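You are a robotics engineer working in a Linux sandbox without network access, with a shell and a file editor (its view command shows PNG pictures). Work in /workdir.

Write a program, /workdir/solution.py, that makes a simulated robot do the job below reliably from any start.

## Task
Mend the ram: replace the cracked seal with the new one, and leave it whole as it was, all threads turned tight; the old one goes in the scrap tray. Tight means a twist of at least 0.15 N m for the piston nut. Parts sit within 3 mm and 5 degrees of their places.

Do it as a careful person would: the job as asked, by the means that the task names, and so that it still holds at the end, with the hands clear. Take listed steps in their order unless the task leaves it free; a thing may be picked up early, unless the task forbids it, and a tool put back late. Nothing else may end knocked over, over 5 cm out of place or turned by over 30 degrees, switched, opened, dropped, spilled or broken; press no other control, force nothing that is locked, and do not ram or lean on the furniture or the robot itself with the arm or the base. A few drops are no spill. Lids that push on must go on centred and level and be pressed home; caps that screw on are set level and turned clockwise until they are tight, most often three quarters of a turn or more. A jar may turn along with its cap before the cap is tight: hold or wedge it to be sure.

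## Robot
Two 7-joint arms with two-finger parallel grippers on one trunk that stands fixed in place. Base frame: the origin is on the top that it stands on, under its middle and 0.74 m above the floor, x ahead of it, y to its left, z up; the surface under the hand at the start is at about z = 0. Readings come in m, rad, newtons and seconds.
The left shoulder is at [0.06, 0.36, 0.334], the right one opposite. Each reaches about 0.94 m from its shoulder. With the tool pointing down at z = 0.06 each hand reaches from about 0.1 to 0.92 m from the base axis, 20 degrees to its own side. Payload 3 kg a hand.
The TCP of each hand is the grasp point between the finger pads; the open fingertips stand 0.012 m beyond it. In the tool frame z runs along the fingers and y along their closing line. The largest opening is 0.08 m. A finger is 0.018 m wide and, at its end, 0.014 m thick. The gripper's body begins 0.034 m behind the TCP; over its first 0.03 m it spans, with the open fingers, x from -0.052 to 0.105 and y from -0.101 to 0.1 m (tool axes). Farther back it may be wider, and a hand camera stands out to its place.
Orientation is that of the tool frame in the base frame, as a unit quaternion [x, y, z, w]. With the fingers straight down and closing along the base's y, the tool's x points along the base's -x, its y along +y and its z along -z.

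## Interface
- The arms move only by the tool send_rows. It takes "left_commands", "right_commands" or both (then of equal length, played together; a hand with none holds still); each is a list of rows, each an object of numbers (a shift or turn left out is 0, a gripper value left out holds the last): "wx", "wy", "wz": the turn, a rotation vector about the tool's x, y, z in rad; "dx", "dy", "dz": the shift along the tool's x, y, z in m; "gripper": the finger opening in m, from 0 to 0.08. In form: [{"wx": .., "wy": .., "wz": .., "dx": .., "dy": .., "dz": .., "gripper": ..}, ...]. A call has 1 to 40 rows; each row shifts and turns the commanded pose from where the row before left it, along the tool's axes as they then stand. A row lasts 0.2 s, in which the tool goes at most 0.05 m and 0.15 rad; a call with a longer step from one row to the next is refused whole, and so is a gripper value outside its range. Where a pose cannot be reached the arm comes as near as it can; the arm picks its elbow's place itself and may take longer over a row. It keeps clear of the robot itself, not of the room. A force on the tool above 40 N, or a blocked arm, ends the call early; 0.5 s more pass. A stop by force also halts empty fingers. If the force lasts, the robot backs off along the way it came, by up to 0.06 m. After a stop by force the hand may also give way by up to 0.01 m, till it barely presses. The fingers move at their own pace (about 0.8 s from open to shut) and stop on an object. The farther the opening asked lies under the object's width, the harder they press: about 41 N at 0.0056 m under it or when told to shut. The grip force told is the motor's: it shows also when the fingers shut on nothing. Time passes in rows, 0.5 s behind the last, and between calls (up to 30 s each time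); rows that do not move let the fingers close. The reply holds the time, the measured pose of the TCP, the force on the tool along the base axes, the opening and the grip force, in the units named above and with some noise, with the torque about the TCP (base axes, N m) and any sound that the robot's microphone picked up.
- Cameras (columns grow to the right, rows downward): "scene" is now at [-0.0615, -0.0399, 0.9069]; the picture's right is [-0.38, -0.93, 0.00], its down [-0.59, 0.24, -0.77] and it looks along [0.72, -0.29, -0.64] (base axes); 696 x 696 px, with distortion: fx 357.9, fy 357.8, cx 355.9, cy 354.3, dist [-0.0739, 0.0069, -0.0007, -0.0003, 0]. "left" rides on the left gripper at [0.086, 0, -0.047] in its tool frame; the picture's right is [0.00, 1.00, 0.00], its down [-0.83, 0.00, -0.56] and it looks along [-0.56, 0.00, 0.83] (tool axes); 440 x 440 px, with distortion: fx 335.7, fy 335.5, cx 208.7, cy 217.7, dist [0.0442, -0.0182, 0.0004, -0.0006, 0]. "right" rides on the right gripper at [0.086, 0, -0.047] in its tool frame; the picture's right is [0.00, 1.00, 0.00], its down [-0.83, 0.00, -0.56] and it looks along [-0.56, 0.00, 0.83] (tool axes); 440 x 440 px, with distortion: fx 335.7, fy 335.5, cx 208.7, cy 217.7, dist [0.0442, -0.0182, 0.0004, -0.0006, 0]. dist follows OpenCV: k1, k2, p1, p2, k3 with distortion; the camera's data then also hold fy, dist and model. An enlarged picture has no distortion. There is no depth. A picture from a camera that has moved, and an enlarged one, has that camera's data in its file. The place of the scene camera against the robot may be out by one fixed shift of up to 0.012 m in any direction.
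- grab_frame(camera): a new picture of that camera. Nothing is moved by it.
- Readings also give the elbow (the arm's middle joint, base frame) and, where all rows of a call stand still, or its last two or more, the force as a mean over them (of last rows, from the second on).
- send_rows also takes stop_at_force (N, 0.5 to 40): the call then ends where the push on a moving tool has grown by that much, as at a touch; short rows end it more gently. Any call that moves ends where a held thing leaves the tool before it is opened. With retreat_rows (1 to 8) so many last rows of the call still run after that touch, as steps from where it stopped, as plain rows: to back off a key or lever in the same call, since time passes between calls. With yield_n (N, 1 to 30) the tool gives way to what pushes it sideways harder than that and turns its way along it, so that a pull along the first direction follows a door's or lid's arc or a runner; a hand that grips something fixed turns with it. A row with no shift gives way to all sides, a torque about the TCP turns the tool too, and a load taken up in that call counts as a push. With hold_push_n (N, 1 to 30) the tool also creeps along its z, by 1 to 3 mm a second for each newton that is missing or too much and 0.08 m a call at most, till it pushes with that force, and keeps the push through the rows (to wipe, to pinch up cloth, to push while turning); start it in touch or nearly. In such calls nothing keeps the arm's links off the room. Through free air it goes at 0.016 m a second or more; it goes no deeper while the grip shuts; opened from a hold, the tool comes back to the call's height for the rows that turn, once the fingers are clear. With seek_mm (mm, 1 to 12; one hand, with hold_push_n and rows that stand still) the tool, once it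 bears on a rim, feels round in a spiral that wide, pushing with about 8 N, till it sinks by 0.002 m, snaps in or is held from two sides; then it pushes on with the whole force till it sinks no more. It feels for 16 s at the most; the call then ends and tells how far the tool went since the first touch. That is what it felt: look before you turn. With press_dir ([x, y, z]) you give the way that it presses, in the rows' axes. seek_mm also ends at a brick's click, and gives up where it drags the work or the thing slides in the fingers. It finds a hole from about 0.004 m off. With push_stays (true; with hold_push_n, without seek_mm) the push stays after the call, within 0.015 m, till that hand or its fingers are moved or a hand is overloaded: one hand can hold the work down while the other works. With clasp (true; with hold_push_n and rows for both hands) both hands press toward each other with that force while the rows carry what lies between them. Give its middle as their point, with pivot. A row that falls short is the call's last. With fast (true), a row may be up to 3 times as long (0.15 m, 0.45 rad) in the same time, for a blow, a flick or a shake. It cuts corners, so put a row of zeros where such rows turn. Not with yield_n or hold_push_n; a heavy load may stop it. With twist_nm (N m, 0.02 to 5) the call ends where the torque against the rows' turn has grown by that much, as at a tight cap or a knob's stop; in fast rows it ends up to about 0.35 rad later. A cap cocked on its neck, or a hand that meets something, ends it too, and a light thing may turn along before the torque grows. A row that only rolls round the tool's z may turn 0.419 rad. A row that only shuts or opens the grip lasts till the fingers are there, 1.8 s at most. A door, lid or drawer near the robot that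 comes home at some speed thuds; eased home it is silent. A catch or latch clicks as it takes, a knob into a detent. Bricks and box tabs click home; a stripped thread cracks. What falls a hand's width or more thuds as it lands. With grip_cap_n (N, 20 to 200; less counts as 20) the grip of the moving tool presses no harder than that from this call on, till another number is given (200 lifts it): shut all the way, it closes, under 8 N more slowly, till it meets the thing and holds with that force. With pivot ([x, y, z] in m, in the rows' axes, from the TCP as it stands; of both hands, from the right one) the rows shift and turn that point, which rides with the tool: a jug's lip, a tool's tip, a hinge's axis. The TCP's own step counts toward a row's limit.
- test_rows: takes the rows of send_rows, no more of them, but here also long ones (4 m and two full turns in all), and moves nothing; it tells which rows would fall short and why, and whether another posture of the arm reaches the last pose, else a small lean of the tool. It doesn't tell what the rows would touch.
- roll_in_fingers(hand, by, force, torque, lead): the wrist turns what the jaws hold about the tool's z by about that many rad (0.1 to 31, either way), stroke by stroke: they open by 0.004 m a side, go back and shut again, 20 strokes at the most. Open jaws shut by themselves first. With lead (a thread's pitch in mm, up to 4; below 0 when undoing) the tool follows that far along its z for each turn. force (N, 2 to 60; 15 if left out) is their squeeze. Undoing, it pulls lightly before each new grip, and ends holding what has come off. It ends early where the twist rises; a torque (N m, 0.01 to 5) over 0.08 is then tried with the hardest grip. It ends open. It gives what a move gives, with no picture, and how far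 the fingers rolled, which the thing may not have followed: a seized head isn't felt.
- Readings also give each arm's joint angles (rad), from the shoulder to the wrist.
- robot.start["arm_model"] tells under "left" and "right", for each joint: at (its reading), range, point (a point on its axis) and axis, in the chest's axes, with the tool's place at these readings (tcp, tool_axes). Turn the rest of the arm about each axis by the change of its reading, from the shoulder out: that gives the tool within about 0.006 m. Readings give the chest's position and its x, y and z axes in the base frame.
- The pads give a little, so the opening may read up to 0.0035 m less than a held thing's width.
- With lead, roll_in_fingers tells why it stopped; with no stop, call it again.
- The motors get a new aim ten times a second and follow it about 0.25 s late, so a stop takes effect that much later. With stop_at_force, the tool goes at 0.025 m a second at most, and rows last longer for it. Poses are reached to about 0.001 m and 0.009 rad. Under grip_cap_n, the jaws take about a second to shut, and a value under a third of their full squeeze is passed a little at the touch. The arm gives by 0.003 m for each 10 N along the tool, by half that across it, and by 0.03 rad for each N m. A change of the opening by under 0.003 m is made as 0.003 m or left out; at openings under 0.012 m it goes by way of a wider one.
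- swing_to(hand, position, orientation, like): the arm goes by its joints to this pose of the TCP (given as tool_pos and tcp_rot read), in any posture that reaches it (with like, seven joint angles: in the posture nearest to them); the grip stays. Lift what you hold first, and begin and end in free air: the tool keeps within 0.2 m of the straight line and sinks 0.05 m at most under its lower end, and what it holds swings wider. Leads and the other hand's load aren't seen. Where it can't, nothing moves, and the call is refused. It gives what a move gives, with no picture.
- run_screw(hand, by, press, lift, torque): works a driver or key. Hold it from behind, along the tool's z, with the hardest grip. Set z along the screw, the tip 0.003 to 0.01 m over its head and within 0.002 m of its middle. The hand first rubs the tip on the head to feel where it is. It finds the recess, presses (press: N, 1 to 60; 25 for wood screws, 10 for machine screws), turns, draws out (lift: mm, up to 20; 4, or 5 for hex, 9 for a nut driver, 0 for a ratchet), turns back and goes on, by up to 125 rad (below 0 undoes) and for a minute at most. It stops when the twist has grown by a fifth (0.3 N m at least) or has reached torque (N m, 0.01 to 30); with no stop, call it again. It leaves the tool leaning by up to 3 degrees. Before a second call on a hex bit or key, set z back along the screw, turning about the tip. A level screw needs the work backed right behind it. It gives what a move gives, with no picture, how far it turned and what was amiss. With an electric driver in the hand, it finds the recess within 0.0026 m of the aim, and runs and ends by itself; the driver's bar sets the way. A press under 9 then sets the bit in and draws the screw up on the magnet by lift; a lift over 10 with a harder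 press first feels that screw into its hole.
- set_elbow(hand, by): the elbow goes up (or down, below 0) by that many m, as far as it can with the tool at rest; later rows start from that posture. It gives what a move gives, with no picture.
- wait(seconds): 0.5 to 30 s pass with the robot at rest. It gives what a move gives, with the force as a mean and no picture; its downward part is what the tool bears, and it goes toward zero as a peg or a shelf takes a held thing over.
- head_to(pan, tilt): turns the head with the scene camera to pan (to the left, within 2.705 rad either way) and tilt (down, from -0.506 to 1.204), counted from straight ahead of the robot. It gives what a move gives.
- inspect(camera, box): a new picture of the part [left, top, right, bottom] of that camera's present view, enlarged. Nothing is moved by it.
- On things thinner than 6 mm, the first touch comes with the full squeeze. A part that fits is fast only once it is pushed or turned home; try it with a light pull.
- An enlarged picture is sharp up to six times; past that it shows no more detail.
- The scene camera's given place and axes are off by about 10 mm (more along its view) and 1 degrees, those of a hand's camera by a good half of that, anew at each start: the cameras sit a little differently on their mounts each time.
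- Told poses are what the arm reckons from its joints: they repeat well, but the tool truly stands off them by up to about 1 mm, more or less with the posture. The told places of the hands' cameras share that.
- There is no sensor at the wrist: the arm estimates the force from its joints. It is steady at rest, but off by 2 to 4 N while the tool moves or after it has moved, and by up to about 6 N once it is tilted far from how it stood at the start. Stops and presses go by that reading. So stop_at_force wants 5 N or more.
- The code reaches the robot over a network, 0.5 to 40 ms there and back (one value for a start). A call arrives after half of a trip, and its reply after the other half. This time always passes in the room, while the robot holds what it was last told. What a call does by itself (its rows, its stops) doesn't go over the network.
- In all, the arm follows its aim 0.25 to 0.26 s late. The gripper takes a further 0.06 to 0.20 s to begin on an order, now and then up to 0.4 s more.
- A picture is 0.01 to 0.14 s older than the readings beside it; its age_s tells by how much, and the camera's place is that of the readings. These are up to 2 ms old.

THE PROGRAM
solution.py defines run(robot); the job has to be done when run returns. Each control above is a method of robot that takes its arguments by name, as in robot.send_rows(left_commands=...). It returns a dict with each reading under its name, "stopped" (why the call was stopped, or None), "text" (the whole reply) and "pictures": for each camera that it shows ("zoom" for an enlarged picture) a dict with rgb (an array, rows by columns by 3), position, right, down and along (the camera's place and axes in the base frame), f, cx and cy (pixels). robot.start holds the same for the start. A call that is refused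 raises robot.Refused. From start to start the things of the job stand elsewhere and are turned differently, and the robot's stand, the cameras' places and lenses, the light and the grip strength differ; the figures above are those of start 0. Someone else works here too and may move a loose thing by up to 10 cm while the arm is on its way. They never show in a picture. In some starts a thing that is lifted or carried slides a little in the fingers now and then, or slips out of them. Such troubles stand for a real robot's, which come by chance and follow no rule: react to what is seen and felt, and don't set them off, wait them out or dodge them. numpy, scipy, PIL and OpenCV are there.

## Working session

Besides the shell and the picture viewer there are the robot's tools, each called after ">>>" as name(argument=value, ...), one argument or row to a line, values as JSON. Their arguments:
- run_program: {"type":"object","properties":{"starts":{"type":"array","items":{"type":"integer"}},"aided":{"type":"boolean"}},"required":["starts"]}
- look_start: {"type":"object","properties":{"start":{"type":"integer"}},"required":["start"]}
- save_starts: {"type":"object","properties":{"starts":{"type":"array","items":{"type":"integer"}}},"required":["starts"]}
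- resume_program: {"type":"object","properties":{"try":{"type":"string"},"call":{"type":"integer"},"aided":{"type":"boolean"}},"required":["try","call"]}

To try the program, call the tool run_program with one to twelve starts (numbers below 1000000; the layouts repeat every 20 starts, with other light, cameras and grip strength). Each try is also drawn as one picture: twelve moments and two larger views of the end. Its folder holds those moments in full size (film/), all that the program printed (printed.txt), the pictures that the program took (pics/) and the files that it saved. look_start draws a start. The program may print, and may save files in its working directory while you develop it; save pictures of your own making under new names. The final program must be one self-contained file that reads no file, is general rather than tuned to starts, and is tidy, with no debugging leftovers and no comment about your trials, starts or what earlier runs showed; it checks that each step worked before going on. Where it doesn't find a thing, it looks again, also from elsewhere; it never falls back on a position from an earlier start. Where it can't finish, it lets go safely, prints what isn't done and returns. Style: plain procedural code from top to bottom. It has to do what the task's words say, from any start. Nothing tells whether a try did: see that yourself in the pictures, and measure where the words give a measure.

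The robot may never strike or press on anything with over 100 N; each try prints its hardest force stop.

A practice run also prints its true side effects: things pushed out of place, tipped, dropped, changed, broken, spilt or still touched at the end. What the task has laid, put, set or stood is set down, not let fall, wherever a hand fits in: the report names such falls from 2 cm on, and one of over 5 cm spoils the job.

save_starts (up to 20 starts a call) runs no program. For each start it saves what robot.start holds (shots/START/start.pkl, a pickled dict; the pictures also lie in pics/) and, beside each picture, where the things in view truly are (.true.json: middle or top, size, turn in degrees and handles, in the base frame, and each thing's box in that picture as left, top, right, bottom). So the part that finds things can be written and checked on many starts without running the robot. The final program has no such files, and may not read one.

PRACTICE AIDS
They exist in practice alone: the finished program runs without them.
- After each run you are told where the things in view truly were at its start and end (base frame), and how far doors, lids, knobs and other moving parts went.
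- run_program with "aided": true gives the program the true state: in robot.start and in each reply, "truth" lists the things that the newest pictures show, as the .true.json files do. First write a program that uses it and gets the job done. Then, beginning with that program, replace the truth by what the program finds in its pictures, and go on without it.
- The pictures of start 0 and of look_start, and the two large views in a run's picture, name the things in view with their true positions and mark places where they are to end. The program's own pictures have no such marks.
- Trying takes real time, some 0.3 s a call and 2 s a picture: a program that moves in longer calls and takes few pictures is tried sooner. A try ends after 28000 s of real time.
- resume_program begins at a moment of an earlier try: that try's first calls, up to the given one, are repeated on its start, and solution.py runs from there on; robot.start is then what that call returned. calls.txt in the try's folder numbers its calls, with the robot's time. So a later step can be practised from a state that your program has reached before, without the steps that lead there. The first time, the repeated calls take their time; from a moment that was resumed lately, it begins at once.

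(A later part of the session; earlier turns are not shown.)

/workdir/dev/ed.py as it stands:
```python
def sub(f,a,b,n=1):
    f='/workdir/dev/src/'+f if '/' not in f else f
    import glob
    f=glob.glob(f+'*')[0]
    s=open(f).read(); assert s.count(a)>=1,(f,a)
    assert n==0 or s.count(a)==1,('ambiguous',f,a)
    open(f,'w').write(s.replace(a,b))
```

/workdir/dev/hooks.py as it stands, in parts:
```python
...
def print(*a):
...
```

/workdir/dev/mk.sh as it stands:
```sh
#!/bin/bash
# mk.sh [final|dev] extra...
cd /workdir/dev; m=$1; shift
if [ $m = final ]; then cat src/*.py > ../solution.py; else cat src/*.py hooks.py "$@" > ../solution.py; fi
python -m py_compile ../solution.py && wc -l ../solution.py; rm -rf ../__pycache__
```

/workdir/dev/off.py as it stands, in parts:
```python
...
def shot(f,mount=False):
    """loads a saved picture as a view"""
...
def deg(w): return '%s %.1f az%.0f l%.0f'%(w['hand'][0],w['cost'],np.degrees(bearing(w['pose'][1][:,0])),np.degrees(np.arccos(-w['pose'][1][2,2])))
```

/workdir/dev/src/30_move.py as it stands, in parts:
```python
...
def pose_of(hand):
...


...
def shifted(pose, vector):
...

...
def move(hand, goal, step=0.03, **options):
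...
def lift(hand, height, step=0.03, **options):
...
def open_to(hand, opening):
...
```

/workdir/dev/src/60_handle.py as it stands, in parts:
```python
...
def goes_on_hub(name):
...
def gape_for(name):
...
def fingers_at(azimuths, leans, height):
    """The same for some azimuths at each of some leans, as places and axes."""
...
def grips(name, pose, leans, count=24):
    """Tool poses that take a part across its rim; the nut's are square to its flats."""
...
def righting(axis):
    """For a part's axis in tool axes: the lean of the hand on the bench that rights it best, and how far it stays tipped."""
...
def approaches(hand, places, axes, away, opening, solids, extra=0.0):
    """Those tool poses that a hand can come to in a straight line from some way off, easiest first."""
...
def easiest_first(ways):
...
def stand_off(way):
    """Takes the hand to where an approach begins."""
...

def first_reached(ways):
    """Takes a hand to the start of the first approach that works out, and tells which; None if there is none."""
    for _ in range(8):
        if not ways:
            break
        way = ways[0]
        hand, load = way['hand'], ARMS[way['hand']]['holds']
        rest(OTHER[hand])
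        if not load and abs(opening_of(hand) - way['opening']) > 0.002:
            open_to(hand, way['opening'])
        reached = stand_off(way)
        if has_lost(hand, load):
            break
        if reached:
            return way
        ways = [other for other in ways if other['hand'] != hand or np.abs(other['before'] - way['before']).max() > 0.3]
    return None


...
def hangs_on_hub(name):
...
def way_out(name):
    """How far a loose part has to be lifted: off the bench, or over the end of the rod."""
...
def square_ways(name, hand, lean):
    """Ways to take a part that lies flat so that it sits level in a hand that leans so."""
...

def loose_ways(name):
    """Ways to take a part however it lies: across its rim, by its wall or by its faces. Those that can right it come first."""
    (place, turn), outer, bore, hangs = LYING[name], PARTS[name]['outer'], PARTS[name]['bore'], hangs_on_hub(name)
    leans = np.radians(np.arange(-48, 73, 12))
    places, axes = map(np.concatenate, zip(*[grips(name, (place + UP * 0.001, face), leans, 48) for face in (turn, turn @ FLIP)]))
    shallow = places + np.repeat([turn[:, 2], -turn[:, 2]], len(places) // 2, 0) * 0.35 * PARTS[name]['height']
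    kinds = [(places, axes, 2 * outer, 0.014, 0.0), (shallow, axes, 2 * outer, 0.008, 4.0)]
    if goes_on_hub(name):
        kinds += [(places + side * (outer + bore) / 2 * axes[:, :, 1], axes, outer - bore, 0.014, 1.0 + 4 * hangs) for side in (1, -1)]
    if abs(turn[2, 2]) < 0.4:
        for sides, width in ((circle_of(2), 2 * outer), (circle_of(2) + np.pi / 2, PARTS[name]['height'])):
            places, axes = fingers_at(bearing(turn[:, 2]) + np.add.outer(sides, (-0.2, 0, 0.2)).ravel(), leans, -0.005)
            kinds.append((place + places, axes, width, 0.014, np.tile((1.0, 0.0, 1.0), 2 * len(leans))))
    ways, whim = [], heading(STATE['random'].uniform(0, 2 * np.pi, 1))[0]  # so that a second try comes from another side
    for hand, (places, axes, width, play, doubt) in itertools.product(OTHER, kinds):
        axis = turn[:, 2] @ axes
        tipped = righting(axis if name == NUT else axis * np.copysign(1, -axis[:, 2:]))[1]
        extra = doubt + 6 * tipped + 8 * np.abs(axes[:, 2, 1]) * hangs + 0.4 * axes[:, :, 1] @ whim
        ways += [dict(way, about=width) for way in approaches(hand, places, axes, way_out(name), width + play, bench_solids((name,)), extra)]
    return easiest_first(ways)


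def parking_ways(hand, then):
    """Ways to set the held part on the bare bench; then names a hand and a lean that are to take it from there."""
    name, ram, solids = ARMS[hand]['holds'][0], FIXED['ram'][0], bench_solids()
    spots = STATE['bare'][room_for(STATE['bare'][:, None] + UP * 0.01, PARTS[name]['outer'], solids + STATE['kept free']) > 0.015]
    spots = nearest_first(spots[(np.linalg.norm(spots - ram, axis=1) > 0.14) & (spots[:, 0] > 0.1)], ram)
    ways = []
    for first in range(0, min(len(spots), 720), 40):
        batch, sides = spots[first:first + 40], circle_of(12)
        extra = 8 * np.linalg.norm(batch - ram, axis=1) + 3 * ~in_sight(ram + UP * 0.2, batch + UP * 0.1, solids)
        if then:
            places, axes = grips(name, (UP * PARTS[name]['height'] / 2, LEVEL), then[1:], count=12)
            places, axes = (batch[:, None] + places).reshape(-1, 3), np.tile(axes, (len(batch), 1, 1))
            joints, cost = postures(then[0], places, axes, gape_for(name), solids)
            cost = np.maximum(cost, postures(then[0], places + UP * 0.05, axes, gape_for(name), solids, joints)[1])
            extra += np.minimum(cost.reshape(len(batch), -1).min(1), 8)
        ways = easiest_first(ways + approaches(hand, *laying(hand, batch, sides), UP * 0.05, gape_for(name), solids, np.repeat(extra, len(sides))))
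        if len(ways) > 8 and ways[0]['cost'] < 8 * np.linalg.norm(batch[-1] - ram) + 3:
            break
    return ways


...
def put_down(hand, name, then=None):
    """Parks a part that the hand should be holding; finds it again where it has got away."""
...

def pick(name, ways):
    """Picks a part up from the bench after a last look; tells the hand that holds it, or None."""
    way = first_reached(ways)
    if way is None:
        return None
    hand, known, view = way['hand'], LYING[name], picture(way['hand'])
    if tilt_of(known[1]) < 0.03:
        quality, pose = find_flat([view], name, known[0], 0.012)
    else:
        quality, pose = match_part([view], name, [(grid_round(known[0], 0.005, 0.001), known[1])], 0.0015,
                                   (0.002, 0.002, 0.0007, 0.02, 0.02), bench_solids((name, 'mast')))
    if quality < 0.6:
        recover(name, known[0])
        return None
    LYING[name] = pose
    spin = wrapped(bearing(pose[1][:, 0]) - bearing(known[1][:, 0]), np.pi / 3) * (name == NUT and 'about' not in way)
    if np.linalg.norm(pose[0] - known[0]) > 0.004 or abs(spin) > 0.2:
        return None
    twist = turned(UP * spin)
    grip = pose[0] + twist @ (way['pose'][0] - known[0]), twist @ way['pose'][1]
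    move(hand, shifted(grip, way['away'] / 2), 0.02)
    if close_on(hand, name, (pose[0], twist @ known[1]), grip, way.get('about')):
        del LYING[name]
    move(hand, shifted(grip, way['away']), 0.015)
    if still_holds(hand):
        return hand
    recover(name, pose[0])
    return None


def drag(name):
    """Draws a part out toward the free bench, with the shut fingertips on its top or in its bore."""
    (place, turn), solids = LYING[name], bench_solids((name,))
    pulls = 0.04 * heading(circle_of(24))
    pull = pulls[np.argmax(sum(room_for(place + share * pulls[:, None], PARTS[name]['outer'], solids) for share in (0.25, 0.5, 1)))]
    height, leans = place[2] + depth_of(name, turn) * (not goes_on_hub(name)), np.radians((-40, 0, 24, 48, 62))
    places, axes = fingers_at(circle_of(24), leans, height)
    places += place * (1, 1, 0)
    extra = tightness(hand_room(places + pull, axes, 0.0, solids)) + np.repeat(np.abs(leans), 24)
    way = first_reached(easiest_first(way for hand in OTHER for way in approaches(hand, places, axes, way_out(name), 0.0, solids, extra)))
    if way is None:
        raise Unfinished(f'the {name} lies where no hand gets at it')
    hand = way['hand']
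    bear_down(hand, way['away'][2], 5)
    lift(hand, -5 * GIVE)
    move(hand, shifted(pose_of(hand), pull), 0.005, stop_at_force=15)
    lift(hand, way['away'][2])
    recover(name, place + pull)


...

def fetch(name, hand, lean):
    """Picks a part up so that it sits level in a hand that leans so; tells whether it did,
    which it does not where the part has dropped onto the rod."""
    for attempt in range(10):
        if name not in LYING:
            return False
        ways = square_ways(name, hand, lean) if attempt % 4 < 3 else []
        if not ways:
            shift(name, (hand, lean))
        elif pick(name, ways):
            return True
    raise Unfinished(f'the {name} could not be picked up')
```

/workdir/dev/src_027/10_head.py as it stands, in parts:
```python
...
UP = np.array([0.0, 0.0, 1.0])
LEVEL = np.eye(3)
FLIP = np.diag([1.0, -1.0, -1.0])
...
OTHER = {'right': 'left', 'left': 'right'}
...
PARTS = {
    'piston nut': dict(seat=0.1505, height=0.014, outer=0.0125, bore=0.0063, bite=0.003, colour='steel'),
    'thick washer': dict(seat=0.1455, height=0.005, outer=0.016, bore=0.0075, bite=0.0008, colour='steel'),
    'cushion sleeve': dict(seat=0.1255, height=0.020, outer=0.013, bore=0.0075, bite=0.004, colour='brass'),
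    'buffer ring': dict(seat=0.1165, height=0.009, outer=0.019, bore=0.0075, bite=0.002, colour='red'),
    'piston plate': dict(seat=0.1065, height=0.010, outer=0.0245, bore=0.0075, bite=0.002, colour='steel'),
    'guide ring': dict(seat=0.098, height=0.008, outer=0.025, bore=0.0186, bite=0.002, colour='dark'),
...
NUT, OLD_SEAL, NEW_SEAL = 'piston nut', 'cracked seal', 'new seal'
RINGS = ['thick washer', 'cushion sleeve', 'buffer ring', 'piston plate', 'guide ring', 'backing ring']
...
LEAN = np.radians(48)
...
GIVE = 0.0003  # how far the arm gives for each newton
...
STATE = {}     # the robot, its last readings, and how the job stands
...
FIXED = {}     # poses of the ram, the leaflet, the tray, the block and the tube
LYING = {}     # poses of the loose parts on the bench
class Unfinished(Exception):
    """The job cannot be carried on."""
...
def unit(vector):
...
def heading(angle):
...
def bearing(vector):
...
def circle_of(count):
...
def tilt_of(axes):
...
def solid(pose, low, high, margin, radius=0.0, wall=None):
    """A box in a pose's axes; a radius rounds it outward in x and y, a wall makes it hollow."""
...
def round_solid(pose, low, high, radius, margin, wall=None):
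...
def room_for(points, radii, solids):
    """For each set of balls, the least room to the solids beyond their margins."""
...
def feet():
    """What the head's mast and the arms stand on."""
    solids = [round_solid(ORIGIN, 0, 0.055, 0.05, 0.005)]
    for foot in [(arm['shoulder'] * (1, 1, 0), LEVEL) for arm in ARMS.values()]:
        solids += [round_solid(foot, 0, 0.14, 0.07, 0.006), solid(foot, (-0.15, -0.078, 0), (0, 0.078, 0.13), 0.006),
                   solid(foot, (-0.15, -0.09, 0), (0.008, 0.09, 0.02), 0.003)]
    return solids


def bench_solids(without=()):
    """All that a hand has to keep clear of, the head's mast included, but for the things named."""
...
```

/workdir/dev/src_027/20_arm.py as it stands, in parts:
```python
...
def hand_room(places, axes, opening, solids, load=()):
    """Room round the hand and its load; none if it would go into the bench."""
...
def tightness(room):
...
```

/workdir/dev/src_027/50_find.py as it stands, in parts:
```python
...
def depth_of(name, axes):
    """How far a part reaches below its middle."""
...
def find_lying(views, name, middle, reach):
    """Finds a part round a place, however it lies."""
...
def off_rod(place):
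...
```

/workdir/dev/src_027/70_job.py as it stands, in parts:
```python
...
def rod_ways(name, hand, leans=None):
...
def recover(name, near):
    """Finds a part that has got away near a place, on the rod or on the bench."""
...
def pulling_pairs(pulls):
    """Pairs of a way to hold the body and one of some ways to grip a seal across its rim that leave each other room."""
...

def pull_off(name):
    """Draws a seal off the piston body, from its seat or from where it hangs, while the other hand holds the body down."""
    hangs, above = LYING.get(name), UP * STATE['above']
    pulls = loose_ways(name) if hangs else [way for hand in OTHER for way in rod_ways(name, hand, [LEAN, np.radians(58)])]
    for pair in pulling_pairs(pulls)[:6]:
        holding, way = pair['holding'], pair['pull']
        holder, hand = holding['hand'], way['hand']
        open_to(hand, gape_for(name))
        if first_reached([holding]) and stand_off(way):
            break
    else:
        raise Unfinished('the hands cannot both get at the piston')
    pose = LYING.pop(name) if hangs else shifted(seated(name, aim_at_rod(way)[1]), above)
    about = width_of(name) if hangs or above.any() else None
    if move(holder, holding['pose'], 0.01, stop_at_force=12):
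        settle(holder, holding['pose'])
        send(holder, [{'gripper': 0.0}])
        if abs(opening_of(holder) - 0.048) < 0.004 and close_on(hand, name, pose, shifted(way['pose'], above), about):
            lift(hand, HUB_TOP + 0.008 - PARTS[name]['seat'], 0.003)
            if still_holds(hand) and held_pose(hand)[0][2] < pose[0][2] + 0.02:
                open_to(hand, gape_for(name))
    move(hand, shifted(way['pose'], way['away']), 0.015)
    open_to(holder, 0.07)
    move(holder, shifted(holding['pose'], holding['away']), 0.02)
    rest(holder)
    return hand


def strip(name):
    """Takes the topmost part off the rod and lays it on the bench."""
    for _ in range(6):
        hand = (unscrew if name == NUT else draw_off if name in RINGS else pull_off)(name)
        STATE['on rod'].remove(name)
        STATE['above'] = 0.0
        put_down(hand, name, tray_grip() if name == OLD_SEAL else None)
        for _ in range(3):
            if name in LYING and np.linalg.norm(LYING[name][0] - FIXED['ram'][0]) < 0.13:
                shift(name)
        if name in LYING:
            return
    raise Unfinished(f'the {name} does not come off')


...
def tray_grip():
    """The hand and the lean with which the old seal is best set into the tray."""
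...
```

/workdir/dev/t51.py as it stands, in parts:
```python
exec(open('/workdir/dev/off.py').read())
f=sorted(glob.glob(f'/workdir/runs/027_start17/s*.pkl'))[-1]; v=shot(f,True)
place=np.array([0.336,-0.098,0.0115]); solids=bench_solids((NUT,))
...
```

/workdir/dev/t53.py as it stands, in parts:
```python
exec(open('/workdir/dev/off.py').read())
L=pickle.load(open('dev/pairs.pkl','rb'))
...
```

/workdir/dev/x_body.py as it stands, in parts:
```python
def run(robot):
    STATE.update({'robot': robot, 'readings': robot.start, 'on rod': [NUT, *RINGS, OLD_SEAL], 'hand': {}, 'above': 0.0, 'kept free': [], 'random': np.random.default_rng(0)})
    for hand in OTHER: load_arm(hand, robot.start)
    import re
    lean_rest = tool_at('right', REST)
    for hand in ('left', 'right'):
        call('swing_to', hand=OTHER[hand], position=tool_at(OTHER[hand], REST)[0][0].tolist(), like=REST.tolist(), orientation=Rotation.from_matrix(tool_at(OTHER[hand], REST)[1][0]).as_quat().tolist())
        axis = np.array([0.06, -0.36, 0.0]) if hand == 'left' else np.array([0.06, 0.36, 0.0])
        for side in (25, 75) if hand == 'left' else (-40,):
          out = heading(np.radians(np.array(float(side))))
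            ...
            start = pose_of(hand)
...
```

```bash
cd /workdir && python - <<'E'
exec(open('dev/ed.py').read())
sub('10','''        solids += [round_solid(foot, 0, 0.14, 0.07, 0.006), solid(foot, (-0.15, -0.078, 0), (0, 0.078, 0.13), 0.006),''',
'''        solids += [round_solid(foot, 0, 0.14, 0.07, 0.025), solid(foot, (-0.15, -0.078, 0), (0, 0.078, 0.13), 0.006),''')
sub('60','''def first_reached(ways):''','''def differs(way, other):
    return other['hand'] != way['hand'] or np.abs(other['before'] - way['before']).max() > 0.3


def first_reached(ways):''')
sub('60','''        ways = [other for other in ways if other['hand'] != hand or np.abs(other['before'] - way['before']).max() > 0.3]''',
'''        ways = [other for other in ways if differs(way, other)]''')
s=open('dev/src/60_handle.py').read()
a=s.index('def loose_ways'); b=s.index('def parking_ways')
s=s[:a]+'''def loose_grips(name):
    """Kinds of grip for a part however it lies: across its rim, by its wall or by its faces.
    Each is places, axes, the width between the fingers, the play beside that, and a cost."""
    (place, turn), hangs = LYING[name], hangs_on_hub(name)
    outer, bore, height = (PARTS[name][key] for key in ('outer', 'bore', 'height'))
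    leans = np.radians(np.arange(-48, 73, 12))
    if abs(turn[2, 2]) < 0.4:
        leans, sides = np.radians(np.arange(-30, 55, 6)), circle_of(36)
        rim, faces = (fingers_at(bearing(turn[:, 2]) + aside, leans, -0.005) for aside in (sides, circle_of(2) + np.pi / 2))
        return [(place + rim[0], rim[1], 2 * outer, 0.014, np.tile(6 * np.abs(np.sin(sides)), len(leans))),
                (place + faces[0], faces[1], height, 0.014, 1.0)]
    places, axes = map(np.concatenate, zip(*[grips(name, (place + UP * 0.001, face), leans, 48) for face in (turn, turn @ FLIP)]))
    outward = np.repeat([turn[:, 2], -turn[:, 2]], len(places) // 2, 0)
    kinds = [(places, axes, 2 * outer, 0.014, 0.0), (places + 0.35 * height * outward, axes, 2 * outer, 0.008, 4.0)]
    if hangs:
        kinds.append((places - 0.003 * outward, axes, 2 * outer, 0.014, -2.0))
    if goes_on_hub(name):
        kinds += [(places + side * (outer + bore) / 2 * axes[:, :, 1], axes, outer - bore, 0.014, 1.0 + 4 * hangs) for side in (1, -1)]
    return kinds


def loose_ways(name):
    """Ways to take a part however it lies; those that can right it come first."""
    ways, whim = [], heading(STATE['random'].uniform(0, 2 * np.pi, 1))[0]  # so that a second try comes from another side
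    for hand, (places, axes, width, play, doubt) in itertools.product(OTHER, loose_grips(name)):
        axis = LYING[name][1][:, 2] @ axes
        tipped = righting(axis if name == NUT else axis * np.copysign(1, -axis[:, 2:]))[1]
        extra = doubt + 6 * tipped + 8 * np.abs(axes[:, 2, 1]) * hangs_on_hub(name) + 0.4 * axes[:, :, 1] @ whim
        ways += [dict(way, about=width) for way in approaches(hand, places, axes, way_out(name), width + play, bench_solids((name,)), extra)]
    return easiest_first(ways)


'''+s[b:]
a=s.index('def drag(name)'); b=s.index('def fetch')
s=s[:a]+'''def pull_costs(name, places, axes, pulls, solids):
    """For each pull and each tool pose: how little it frees a part, and how tight it gets for the hand."""
    place, outer = LYING[name][0], PARTS[name]['outer']
    free = STATE['bare'][room_for(STATE['bare'][:, None] + UP * 0.02, 0.05, solids) > 0.02]
    room = sum(room_for(place + share * pulls[:, None], outer, solids) for share in (0.25, 0.5, 1))
    remains = np.linalg.norm(place + pulls[:, None] - free, axis=2).min(1)
    return (60 * remains - 100 * room)[:, None] + [tightness(hand_room(places + pull, axes, 0.0, solids)) for pull in pulls]


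def drag(name):
    """Draws a part out toward the free bench, with the shut fingertips on its top or in its bore."""
    (place, turn), pulls, leans = LYING[name], 0.04 * heading(circle_of(16)), np.radians(np.arange(-36, 61, 12))
    places, axes = fingers_at(circle_of(36), leans, place[2] + depth_of(name, turn) * (not goes_on_hub(name)))
    places += place * (1, 1, 0)
    for caution in (1.0, 0.4):
        solids = [dict(thing, margin=caution * thing['margin']) for thing in bench_solids((name,))]
        extra = pull_costs(name, places, axes, pulls, solids).min(0) + np.repeat(np.abs(leans), 36)
        way = first_reached(easiest_first(way for hand in OTHER for way in approaches(hand, places, axes, way_out(name), 0.0, solids, extra)))
        if way:
            break
    else:
        raise Unfinished(f'the {name} lies where no hand gets at it')
    hand, pull = way['hand'], pulls[np.argmin(pull_costs(name, way['pose'][0][None], way['pose'][1][None], pulls, solids))]
    bear_down(hand, way['away'][2], 5)
    lift(hand, -5 * GIVE)
    move(hand, shifted(pose_of(hand), pull), 0.005, stop_at_force=15)
    lift(hand, way['away'][2], stop_at_force=15)
    recover(name, place + pull)


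def shift(name, then=None):
    """Moves a part from where it lies awkwardly to a free place."""
    STATE['kept free'].append(round_solid((LYING[name][0], LEVEL), -0.01, 0.01, 0.0, 0.0))
    ways = loose_ways(name)
    hand = pull_off(name, ways) if name in (OLD_SEAL, NEW_SEAL) and hangs_on_hub(name) else None
    if hand is None:
        way = first_reached(ways)
        hand = pick(name, way) if way else drag(name)
    if hand:
        put_down(hand, name, then)


'''+s[b:]
open('dev/src/60_handle.py','w').write(s)
sub('60','''def pick(name, ways):
    """Picks a part up from the bench after a last look; tells the hand that holds it, or None."""
    way = first_reached(ways)
    if way is None:
        return None
''','''def pick(name, way):
    """From the start of an approach, picks a part up after a last look; tells the hand that holds it, or None."""
''')
sub('60','''        ways = square_ways(name, hand, lean) if attempt % 4 < 3 else []
        if not ways:
            shift(name, (hand, lean))
        elif pick(name, ways):''','''        way = first_reached(square_ways(name, hand, lean)) if attempt % 4 < 3 else None
        if way is None:
            shift(name, (hand, lean))
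        elif pick(name, way):''')
sub('70','''def pull_off(name):
    """Draws a seal off the piston body, from its seat or from where it hangs, while the other hand holds the body down."""
    hangs, above = LYING.get(name), UP * STATE['above']
    pulls = loose_ways(name) if hangs else [way for hand in OTHER for way in rod_ways(name, hand, [LEAN, np.radians(58)])]
    for pair in pulling_pairs(pulls)[:6]:
        holding, way = pair['holding'], pair['pull']
        holder, hand = holding['hand'], way['hand']
        open_to(hand, gape_for(name))
        if first_reached([holding]) and stand_off(way):
            break
    else:
        raise Unfinished('the hands cannot both get at the piston')
    pose =''','''def first_pair_reached(pairs):
    """Takes both hands to the start of the first pair of approaches that works out, and tells which; None if there is none."""
    for _ in range(8):
        if not pairs:
            break
        holding, pull = pairs[0]['holding'], pairs[0]['pull']
        open_to(pull['hand'], pull['opening'])
        failed = holding if not first_reached([holding]) else pull if not stand_off(pull) else None
        if failed is None:
            return pairs[0]
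        pairs = [pair for pair in pairs if differs(failed, pair['holding']) and differs(failed, pair['pull'])]
    return None


def pull_off(name, pulls):
    """Draws a seal off the piston body, from its seat or from where it hangs, while the other hand holds
    the body down; tells the hand that drew, or None where the two cannot both get there."""
    pair = first_pair_reached(pulling_pairs(pulls))
    if pair is None:
        return None
    holding, way, hangs, above = pair['holding'], pair['pull'], name in LYING, UP * STATE['above']
    holder, hand = holding['hand'], way['hand']
    pose =''')
sub('70','''def strip(name):
    """Takes the topmost part off the rod and lays it on the bench."""
    for _ in range(6):
        hand = (unscrew if name == NUT else draw_off if name in RINGS else pull_off)(name)
        STATE['on rod'].remove(name)
        STATE['above'] = 0.0
        put_down(hand, name, tray_grip() if name == OLD_SEAL else None)
        for _ in range(3):
            if name in LYING and np.linalg.norm(LYING[name][0] - FIXED['ram'][0]) < 0.13:
                shift(name)
        if name in LYING:
            return
    raise Unfinished(f'the {name} does not come off')
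''','''def unseat(name):
    hand = pull_off(name, [way for hand in OTHER for way in rod_ways(name, hand, [LEAN, np.radians(58)])])
    if hand is None:
        raise Unfinished('the hands cannot both get at the piston')
    return hand


def strip(name):
    """Takes the topmost part off the rod and lays it on the bench, clear of the ram."""
    for _ in range(14):
        if name in STATE['on rod']:
            hand = (unscrew if name == NUT else draw_off if name in RINGS else unseat)(name)
            STATE['on rod'].remove(name)
            STATE['above'] = 0.0
            put_down(hand, name, tray_grip() if name == OLD_SEAL else None)
        elif off_rod(LYING[name][0]) < 0.13:
            shift(name)
        else:
            return
    raise Unfinished(f'the {name} does not come off')
''')
E
cat > dev/t50.py <<'E'
exec(open('/workdir/dev/off.py').read())
def state(run):
    f=sorted(glob.glob(f'/workdir/runs/{run}/s*.pkl'))[-1]; v=shot(f,True); STATE['random']=np.random.default_rng(0); return v
class Stop(Exception): pass
def first_reached(ways):
    print('  ways',len(ways),[deg(w) for w in ways[:4]])
    return ways[0] if ways else None
def bear_down(*a):
    import sys; f=sys._getframe(1).f_locals; print('  pull',f['pull'],f['caution']); raise Stop
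for run,name,place in (('027_start8',NUT,(0.348,-0.376,0.0115)),('027_start17',NUT,(0.335,-0.097,0.0115)),('027_start9','piston plate',(0.182,-0.307,0.005))):
    v=state(run)
    V=[shot(f,True) for f in sorted(glob.glob(f'/workdir/runs/{run}/s*.pkl'))[-2:]]
    LYING.pop(name,None)
    q,p=find_lying(V,name,np.array(place),0.05); LYING[name]=p
    print(run,q,p[0],np.degrees(bearing(p[1][:,2]))); t0=time.time()
    W=loose_ways(name); print(len(W),[deg(w)+' %.3f'%w['about'] for w in W[:6]],time.time()-t0); t0=time.time()
    try: drag(name)
    except (Stop,Unfinished) as e: print(repr(e),time.time()-t0)
E
python dev/t50.py
```

```text
027_start8 0.8454545454545455 [ 0.349 -0.376  0.012] -152.4547432686455
621 ['r 4.7 az-152 l30 0.025', 'r 5.1 az-152 l24 0.025', 'r 5.7 az-152 l18 0.025', 'r 5.8 az-142 l30 0.025', 'l 6.2 az-152 l0 0.025', 'r 6.2 az-142 l24 0.025'] 1.8458240032196045
  ways 365 ['l -8.0 az180 l0', 'l -8.0 az170 l0', 'l -8.0 az-170 l0', 'l -8.0 az160 l0']
  pull [0.028 0.028 0.   ] 1.0
Stop() 4.194441556930542
027_start17 0.925531914893617 [ 0.336 -0.098  0.011] -166.6989635245106
0 [] 1.6988935470581055
  ways 2 ['l 11.3 az90 l24', 'r 12.0 az90 l24']
  pull [-0.04  0.    0.  ] 1.0
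Stop() 6.1491475105285645
027_start9 0.9453125 [ 0.183 -0.309  0.005] 0.0
0 [] 3.688948631286621
  ways 0 []
  ways 3 ['r 3.8 az-10 l12', 'l 6.6 az150 l36', 'l 7.0 az-110 l36']
  pull [0.   0.04 0.  ] 0.4
Stop() 11.20669150352478
```

```bash
cd /workdir && for s in 8 19; do grep -n 'stopped' runs/027_start$s/log.txt | grep -v 'changed by as much\|left the tool' | cut -c1-260 | head; cat runs/027_start$s/printed.txt | tail -3; done
```

```text
35:[ 319.1]    #96 roll_in_fingers: fingers rolled: -9.425 | strokes: 4 | stopped: it has come off its thread and is still held p[ 0.2755 -0.2189  0.1815] q7 1.73 op0.0186 TRUE [0.276, -0.219, 0.173] y116.0 t1
383:[1281.6]    #825 send_rows: stopped in row 1 (right hand): the force on the tool passed its limit at 51 N (the readings are from after the stop); the commanded pose is now the measured one
Not done: the piston nut could not be picked up. Not on the rod: piston nut. The cracked seal is in the scrap tray.
49:[ 352.5]    #109 roll_in_fingers: fingers rolled: -9.425 | strokes: 4 | stopped: it has come off its thread and is still held p[ 0.5499 -0.0607  0.1815] q7 -3.64 op0.0185 TRUE [0.55, -0.06, 0.173] y170.0 t2
267:[1086.0]    #617 send_rows: stopped in row 3 (left hand): it sank and bears again, or is held from two sides; the commanded pose is now the measured one
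393:[1415.2]    #874 send_rows: stopped in row 1 (left hand): the force on the tool passed its limit at 55 N (the readings are from after the stop); the commanded pose is now the measured one
430:[1529.4]    #943 send_rows: stopped in row 1 (left hand): the force on the tool passed its limit at 62 N (the readings are from after the stop); the commanded pose is now the measured one
447:[1583.9]    #975 send_rows: stopped in row 1 (left hand): the force on the tool passed its limit at 52 N (the readings are from after the stop); the commanded pose is now the measured one
516:[1920.6]    #1100 roll_in_fingers: fingers rolled: 9.931 | strokes: 6 | stopped: the twist at the wrist rose to the torque asked for p[ 0.5498 -0.0599  0.1653] q7 -1.65 op0.0297 TRUE [0.55, -0.06, 0.157] y-134.0 t0
The ram is whole again, with the new seal; the cracked one lies in the scrap tray.
```

```bash
cd /workdir && sed -n 376,386p runs/027_start8/log.txt | sed -e 's/  */ /g' | cut -c1-230; echo; sed -n 388,395p runs/027_start19/log.txt | sed -e 's/  */ /g' | cut -c1-230; sed -n 426,432p runs/027_start19/log.txt | sed -e 's/  */ /g' | cut -c1-230
```

```text
[1264.3] find_lying (#93 #94) piston nut [ 0.5176 -0.2711 0.007 ] -> (0.8511 ([ 0.5255 -0.2739 0.0109] tilt103)) TRUE [0.524, -0.274, 0.011] y69.0 t103 4s
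[1264.3] look_closely piston nut [ 0.5176 -0.2711 0.007 ] -> (0.8511 ([ 0.5255 -0.2739 0.0109] tilt103)) TRUE [0.524, -0.274, 0.011] y69.0 t103 22s
[1264.3] search -> None TRUE [0.524, -0.274, 0.011] y69.0 t103 47s
[1264.3] recover -> None TRUE [0.524, -0.274, 0.011] y69.0 t103 61s
[1264.3] shift piston nut (left 0.0000) @813
[1264.3] pick piston nut (<right c8.5 az73 l30 [ 0.5213 -0.2827 0.0171]> <right c8.6 az67 l29 [ 0.5217 -0.2829 0.0171]> ..62) @813
[1274.3] first_reached (<right c8.5 az73 l30 [ 0.5213 -0.2827 0.0171]> <right c8.6 az67 l29 [ 0.5217 -0.2829 0.0171]> ..62) -> <right c8.5 az73 l30 [ 0.5213 -0.2827 0.0171]> 9s
[1281.6] #825 send_rows: stopped in row 1 (right hand): the force on the tool passed its limit at 51 N (the readings are from after the stop); the commanded pose is now the measured one
[1281.6] close_on right piston nut ([ 0.5262 -0.2742 0.011 ] tilt103) -> True TRUE [0.523, -0.274, 0.011] y60.0 t103 p[ 0.5177 -0.2818 0.0183] op0.0285 F[-2.5, -2.6, 11.3] 6s
[1283.1] recover piston nut [ 0.5262 -0.2742 0.011 ] @826
[1286.1] search piston nut [ 0.5262 -0.2742 0.011 ] @828

[1392.3] search -> None TRUE [0.699, 0.073, 0.011] y-51.0 t103 52s
[1392.3] recover -> None TRUE [0.699, 0.073, 0.011] y-51.0 t103 68s
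[1392.3] shift piston nut (right 0.0000) @862
[1392.3] pick piston nut (<left c8.9 az-153 l30 [0.7073 0.0777 0.0176]> <left c9.0 az-148 l29 [0.7075 0.0773 0.0176]> ..61) @862
[1407.7] first_reached (<left c8.9 az-153 l30 [0.7073 0.0777 0.0176]> <left c9.0 az-148 l29 [0.7075 0.0773 0.0176]> ..61) -> <left c8.9 az-153 l30 [0.7073 0.0777 0.0176]> 15s
[1415.2] #874 send_rows: stopped in row 1 (left hand): the force on the tool passed its limit at 55 N (the readings are from after the stop); the commanded pose is now the measured one
[1416.5] close_on left piston nut ([0.6992 0.0722 0.0115] tilt103) -> False TRUE [0.697, 0.074, 0.011] y-43.0 t103 p[0.7058 0.0799 0.0201] op0.0393 F[0.6, 0.2, 1.0] 8s
[1418.0] recover piston nut [0.6992 0.0722 0.0115] @876
[1499.1] shift piston nut (right 0.0000) @927
[1499.1] pick piston nut (<left c8.6 az-132 l30 [0.732 0.0054 0.0173]> <left c9.1 az-126 l29 [0.7323 0.0052 0.0174]> ..46) @927
[1510.5] swing right ([ 0.1154 -0.8478 0.4067] tilt174) -> True p[ 0.1161 -0.8467 0.4063] op0.0799 F[0.9, -1.0, 0.6] 12s
[1521.8] first_reached (<left c8.6 az-132 l30 [0.732 0.0054 0.0173]> <left c9.1 az-126 l29 [0.7323 0.0052 0.0174]> ..46) -> <left c8.6 az-132 l30 [0.732 0.0054 0.0173]> 24s
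[1529.4] #943 send_rows: stopped in row 1 (left hand): the force on the tool passed its limit at 62 N (the readings are from after the stop); the commanded pose is now the measured one
[1529.4] close_on left piston nut ([ 0.7274 -0.003 0.0112] tilt103) -> True TRUE [0.724, -0.001, 0.011] y-21.0 t102 p[0.7294 0.0071 0.0192] op0.023 F[1.6, 2.5, 5.3] 7s
[1530.9] recover piston nut [ 0.7274 -0.003 0.0112] @944
```

```bash
cd /workdir && python - <<'E'
exec(open('dev/ed.py').read())
sub('60','''    """Draws a part out toward the free bench, with the shut fingertips on its top or in its bore."""
    (place, turn), pulls, leans = LYING[name], 0.04 * heading(circle_of(16)), np.radians(np.arange(-36, 61, 12))
    places, axes = fingers_at(circle_of(36), leans, place[2] + depth_of(name, turn) * (not goes_on_hub(name)))
    places += place * (1, 1, 0)
    for caution in (1.0, 0.4):
''','''    """Draws a part out toward the free bench, with the shut fingertips in its bore, on its top or on its near rim."""
    (place, turn), pulls, leans = LYING[name], 0.04 * heading(circle_of(16)), np.radians(np.arange(-36, 61, 12))
    for caution, aside in ((1.0, 0.0), (1.0, 0.7), (0.4, 0.0), (0.4, 0.7))[::1 if tilt_of(turn) < 0.1 else 2]:
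        places, axes = fingers_at(circle_of(36), leans, place[2] + depth_of(name, turn) * (aside > 0 or not goes_on_hub(name)))
        places += place * (1, 1, 0) - aside * PARTS[name]['outer'] * unit(axes[:, :, 2] * (1, 1, 0))
''')
sub('60','np.radians(np.arange(-30, 55, 6)), circle_of(36)','np.radians(np.arange(-24, 49, 6)), circle_of(36)')
sub('70','''    for hand in OTHER:
        try:''','''    for hand in sorted(OTHER, key=still_holds):
        try:''')
E
python dev/t50.py; dev/mk.sh dev x_drop.py
```

```text
027_start8 0.8454545454545455 [ 0.349 -0.376  0.012] -152.4547432686455
565 ['r 5.1 az-152 l24 0.025', 'r 5.7 az-152 l18 0.025', 'l 6.2 az-152 l0 0.025', 'r 6.2 az-142 l24 0.025', 'l 6.3 az-152 l6 0.025', 'l 6.4 az-152 l12 0.025'] 1.3521573543548584
  ways 365 ['l -8.0 az180 l0', 'l -8.0 az170 l0', 'l -8.0 az-170 l0', 'l -8.0 az160 l0']
  pull [0.028 0.028 0.   ] 1.0
Stop() 3.511474847793579
027_start17 0.925531914893617 [ 0.336 -0.098  0.011] -166.6989635245106
0 [] 1.2210981845855713
  ways 2 ['l 11.3 az90 l24', 'r 12.0 az90 l24']
  pull [-0.04  0.    0.  ] 1.0
Stop() 4.944348335266113
027_start9 0.9453125 [ 0.183 -0.309  0.005] 0.0
0 [] 3.038498640060425
  ways 0 []
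  ways 3 ['l 6.9 az150 l36', 'l 7.7 az160 l36', 'r 11.2 az-20 l12']
  pull [ 0.037 -0.015  0.   ] 1.0
Stop() 8.246381759643555
2240 ../solution.py
```

```bash
cd /workdir && ls dev dev/src runs | head -120 && wc -l dev/src/*.py solution.py && cat dev/mk.sh && cat dev/x_drop.py
```

```text
dev:
askew.pkl
ba.py
ba_data.pkl
ba_mounts.pkl
cal0.pkl
cal1.pkl
cal10.pkl
cal11.pkl
cal12.pkl
cal13.pkl
cal14.pkl
cal15.pkl
cal16.pkl
cal17.pkl
cal18.pkl
cal19.pkl
cal2.pkl
cal3.pkl
cal4.pkl
cal5.pkl
cal6.pkl
cal7.pkl
cal8.pkl
cal9.pkl
calbak
e1.py
e2.py
e3.py
e4.py
e5.py
e6.py
e7.py
e8.py
ed.py
ev.sh
hooks.py
kin.py
lg.sh
lib0.py
lib1.py
mk.sh
off.py
pairs.pkl
seal0.pkl
seal1.pkl
seal10.pkl
seal11.pkl
seal12.pkl
seal13.pkl
seal14.pkl
seal15.pkl
seal16.pkl
seal17.pkl
seal18.pkl
seal19.pkl
seal2.pkl
seal3.pkl
seal4.pkl
seal5.pkl
seal6.pkl
seal7.pkl
seal8.pkl
seal9.pkl
sl.sh
src
src_022
src_023
src_024
src_025
src_027
t1.py
t10.py
t11.py
t12.py
t13.py
t14.py
t15.py
t16.py
t17.py
t18.py
t2.py
t20.py
t21.py
t22.py
t23.py
t3.py
t30.py
t31.py
t32.py
t33.py
t34.py
t35.py
t36.py
t37.py
t38.py
t39.py
t4.py
t40.py
t41.py
t42.py
t43.py
t5.py
t50.py
t51.py
t52.py
t53.py
t6.py
t7.py
t8.py
t9.py
vis0.py
x_body.py
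x_drop.py
x_nut.py
x_tmp.py
x_truth.py

dev/src:
10_head.py
   247 dev/src/10_head.py
   137 dev/src/20_arm.py
   252 dev/src/30_move.py
   275 dev/src/40_see.py
   426 dev/src/50_find.py
   328 dev/src/60_handle.py
   460 dev/src/70_job.py
  2240 solution.py
  4365 total
#!/bin/bash
# mk.sh [final|dev] extra...
cd /workdir/dev; m=$1; shift
if [ $m = final ]; then cat src/*.py > ../solution.py; else cat src/*.py hooks.py "$@" > ../solution.py; fi
python -m py_compile ../solution.py && wc -l ../solution.py; rm -rf ../__pycache__
DEV['drop'] = 0.08
DEV['hub'] = set()
def hub_drop(hand, tag):
    load = ARMS[hand]['holds']
    if not load or (load[0], tag) in DEV['hub'] or off_rod(held_pose(hand)[0]) > 0.015: return False
    DEV['hub'].add((load[0], tag))
    if DEV['rng'].random() > (0.35 if goes_on_hub(load[0]) else 0.6 if load[0] == NUT else 0.2): return False
    off = heading(np.array(DEV['rng'].uniform(0, 6.28))) * DEV['rng'].uniform(0.001, 0.011 if goes_on_hub(load[0]) else 0.004)
    move(hand, shifted(pose_of(hand), off)); send(hand, [{'gripper': min(0.08, opening_of(hand) + 0.012)}, {}, {}]); send(hand, [{'gripper': 0.0}])
    log('DROP over rod', load[0], off, true_of(load[0])); still_holds(hand)
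    return True
_park, _line_up = park, line_up
def park(hand, then=None): return False if hub_drop(hand, 'off') else _park(hand, then)
def line_up(hand, name): return False if hub_drop(hand, 'on') else _line_up(hand, name)

_set_down = set_down
def set_down(way, floor=0.0):
    hand = way['hand']
    if floor and 'tray drop' not in DEV:
        DEV['tray drop'] = True
        if DEV['rng'].random() < 0.4:
            send(hand, [{'gripper': min(0.08, opening_of(hand) + 0.012)}, {}, {}]); send(hand, [{'gripper': 0.0}]); log('DROP over tray')
    return _set_down(way, floor)
```

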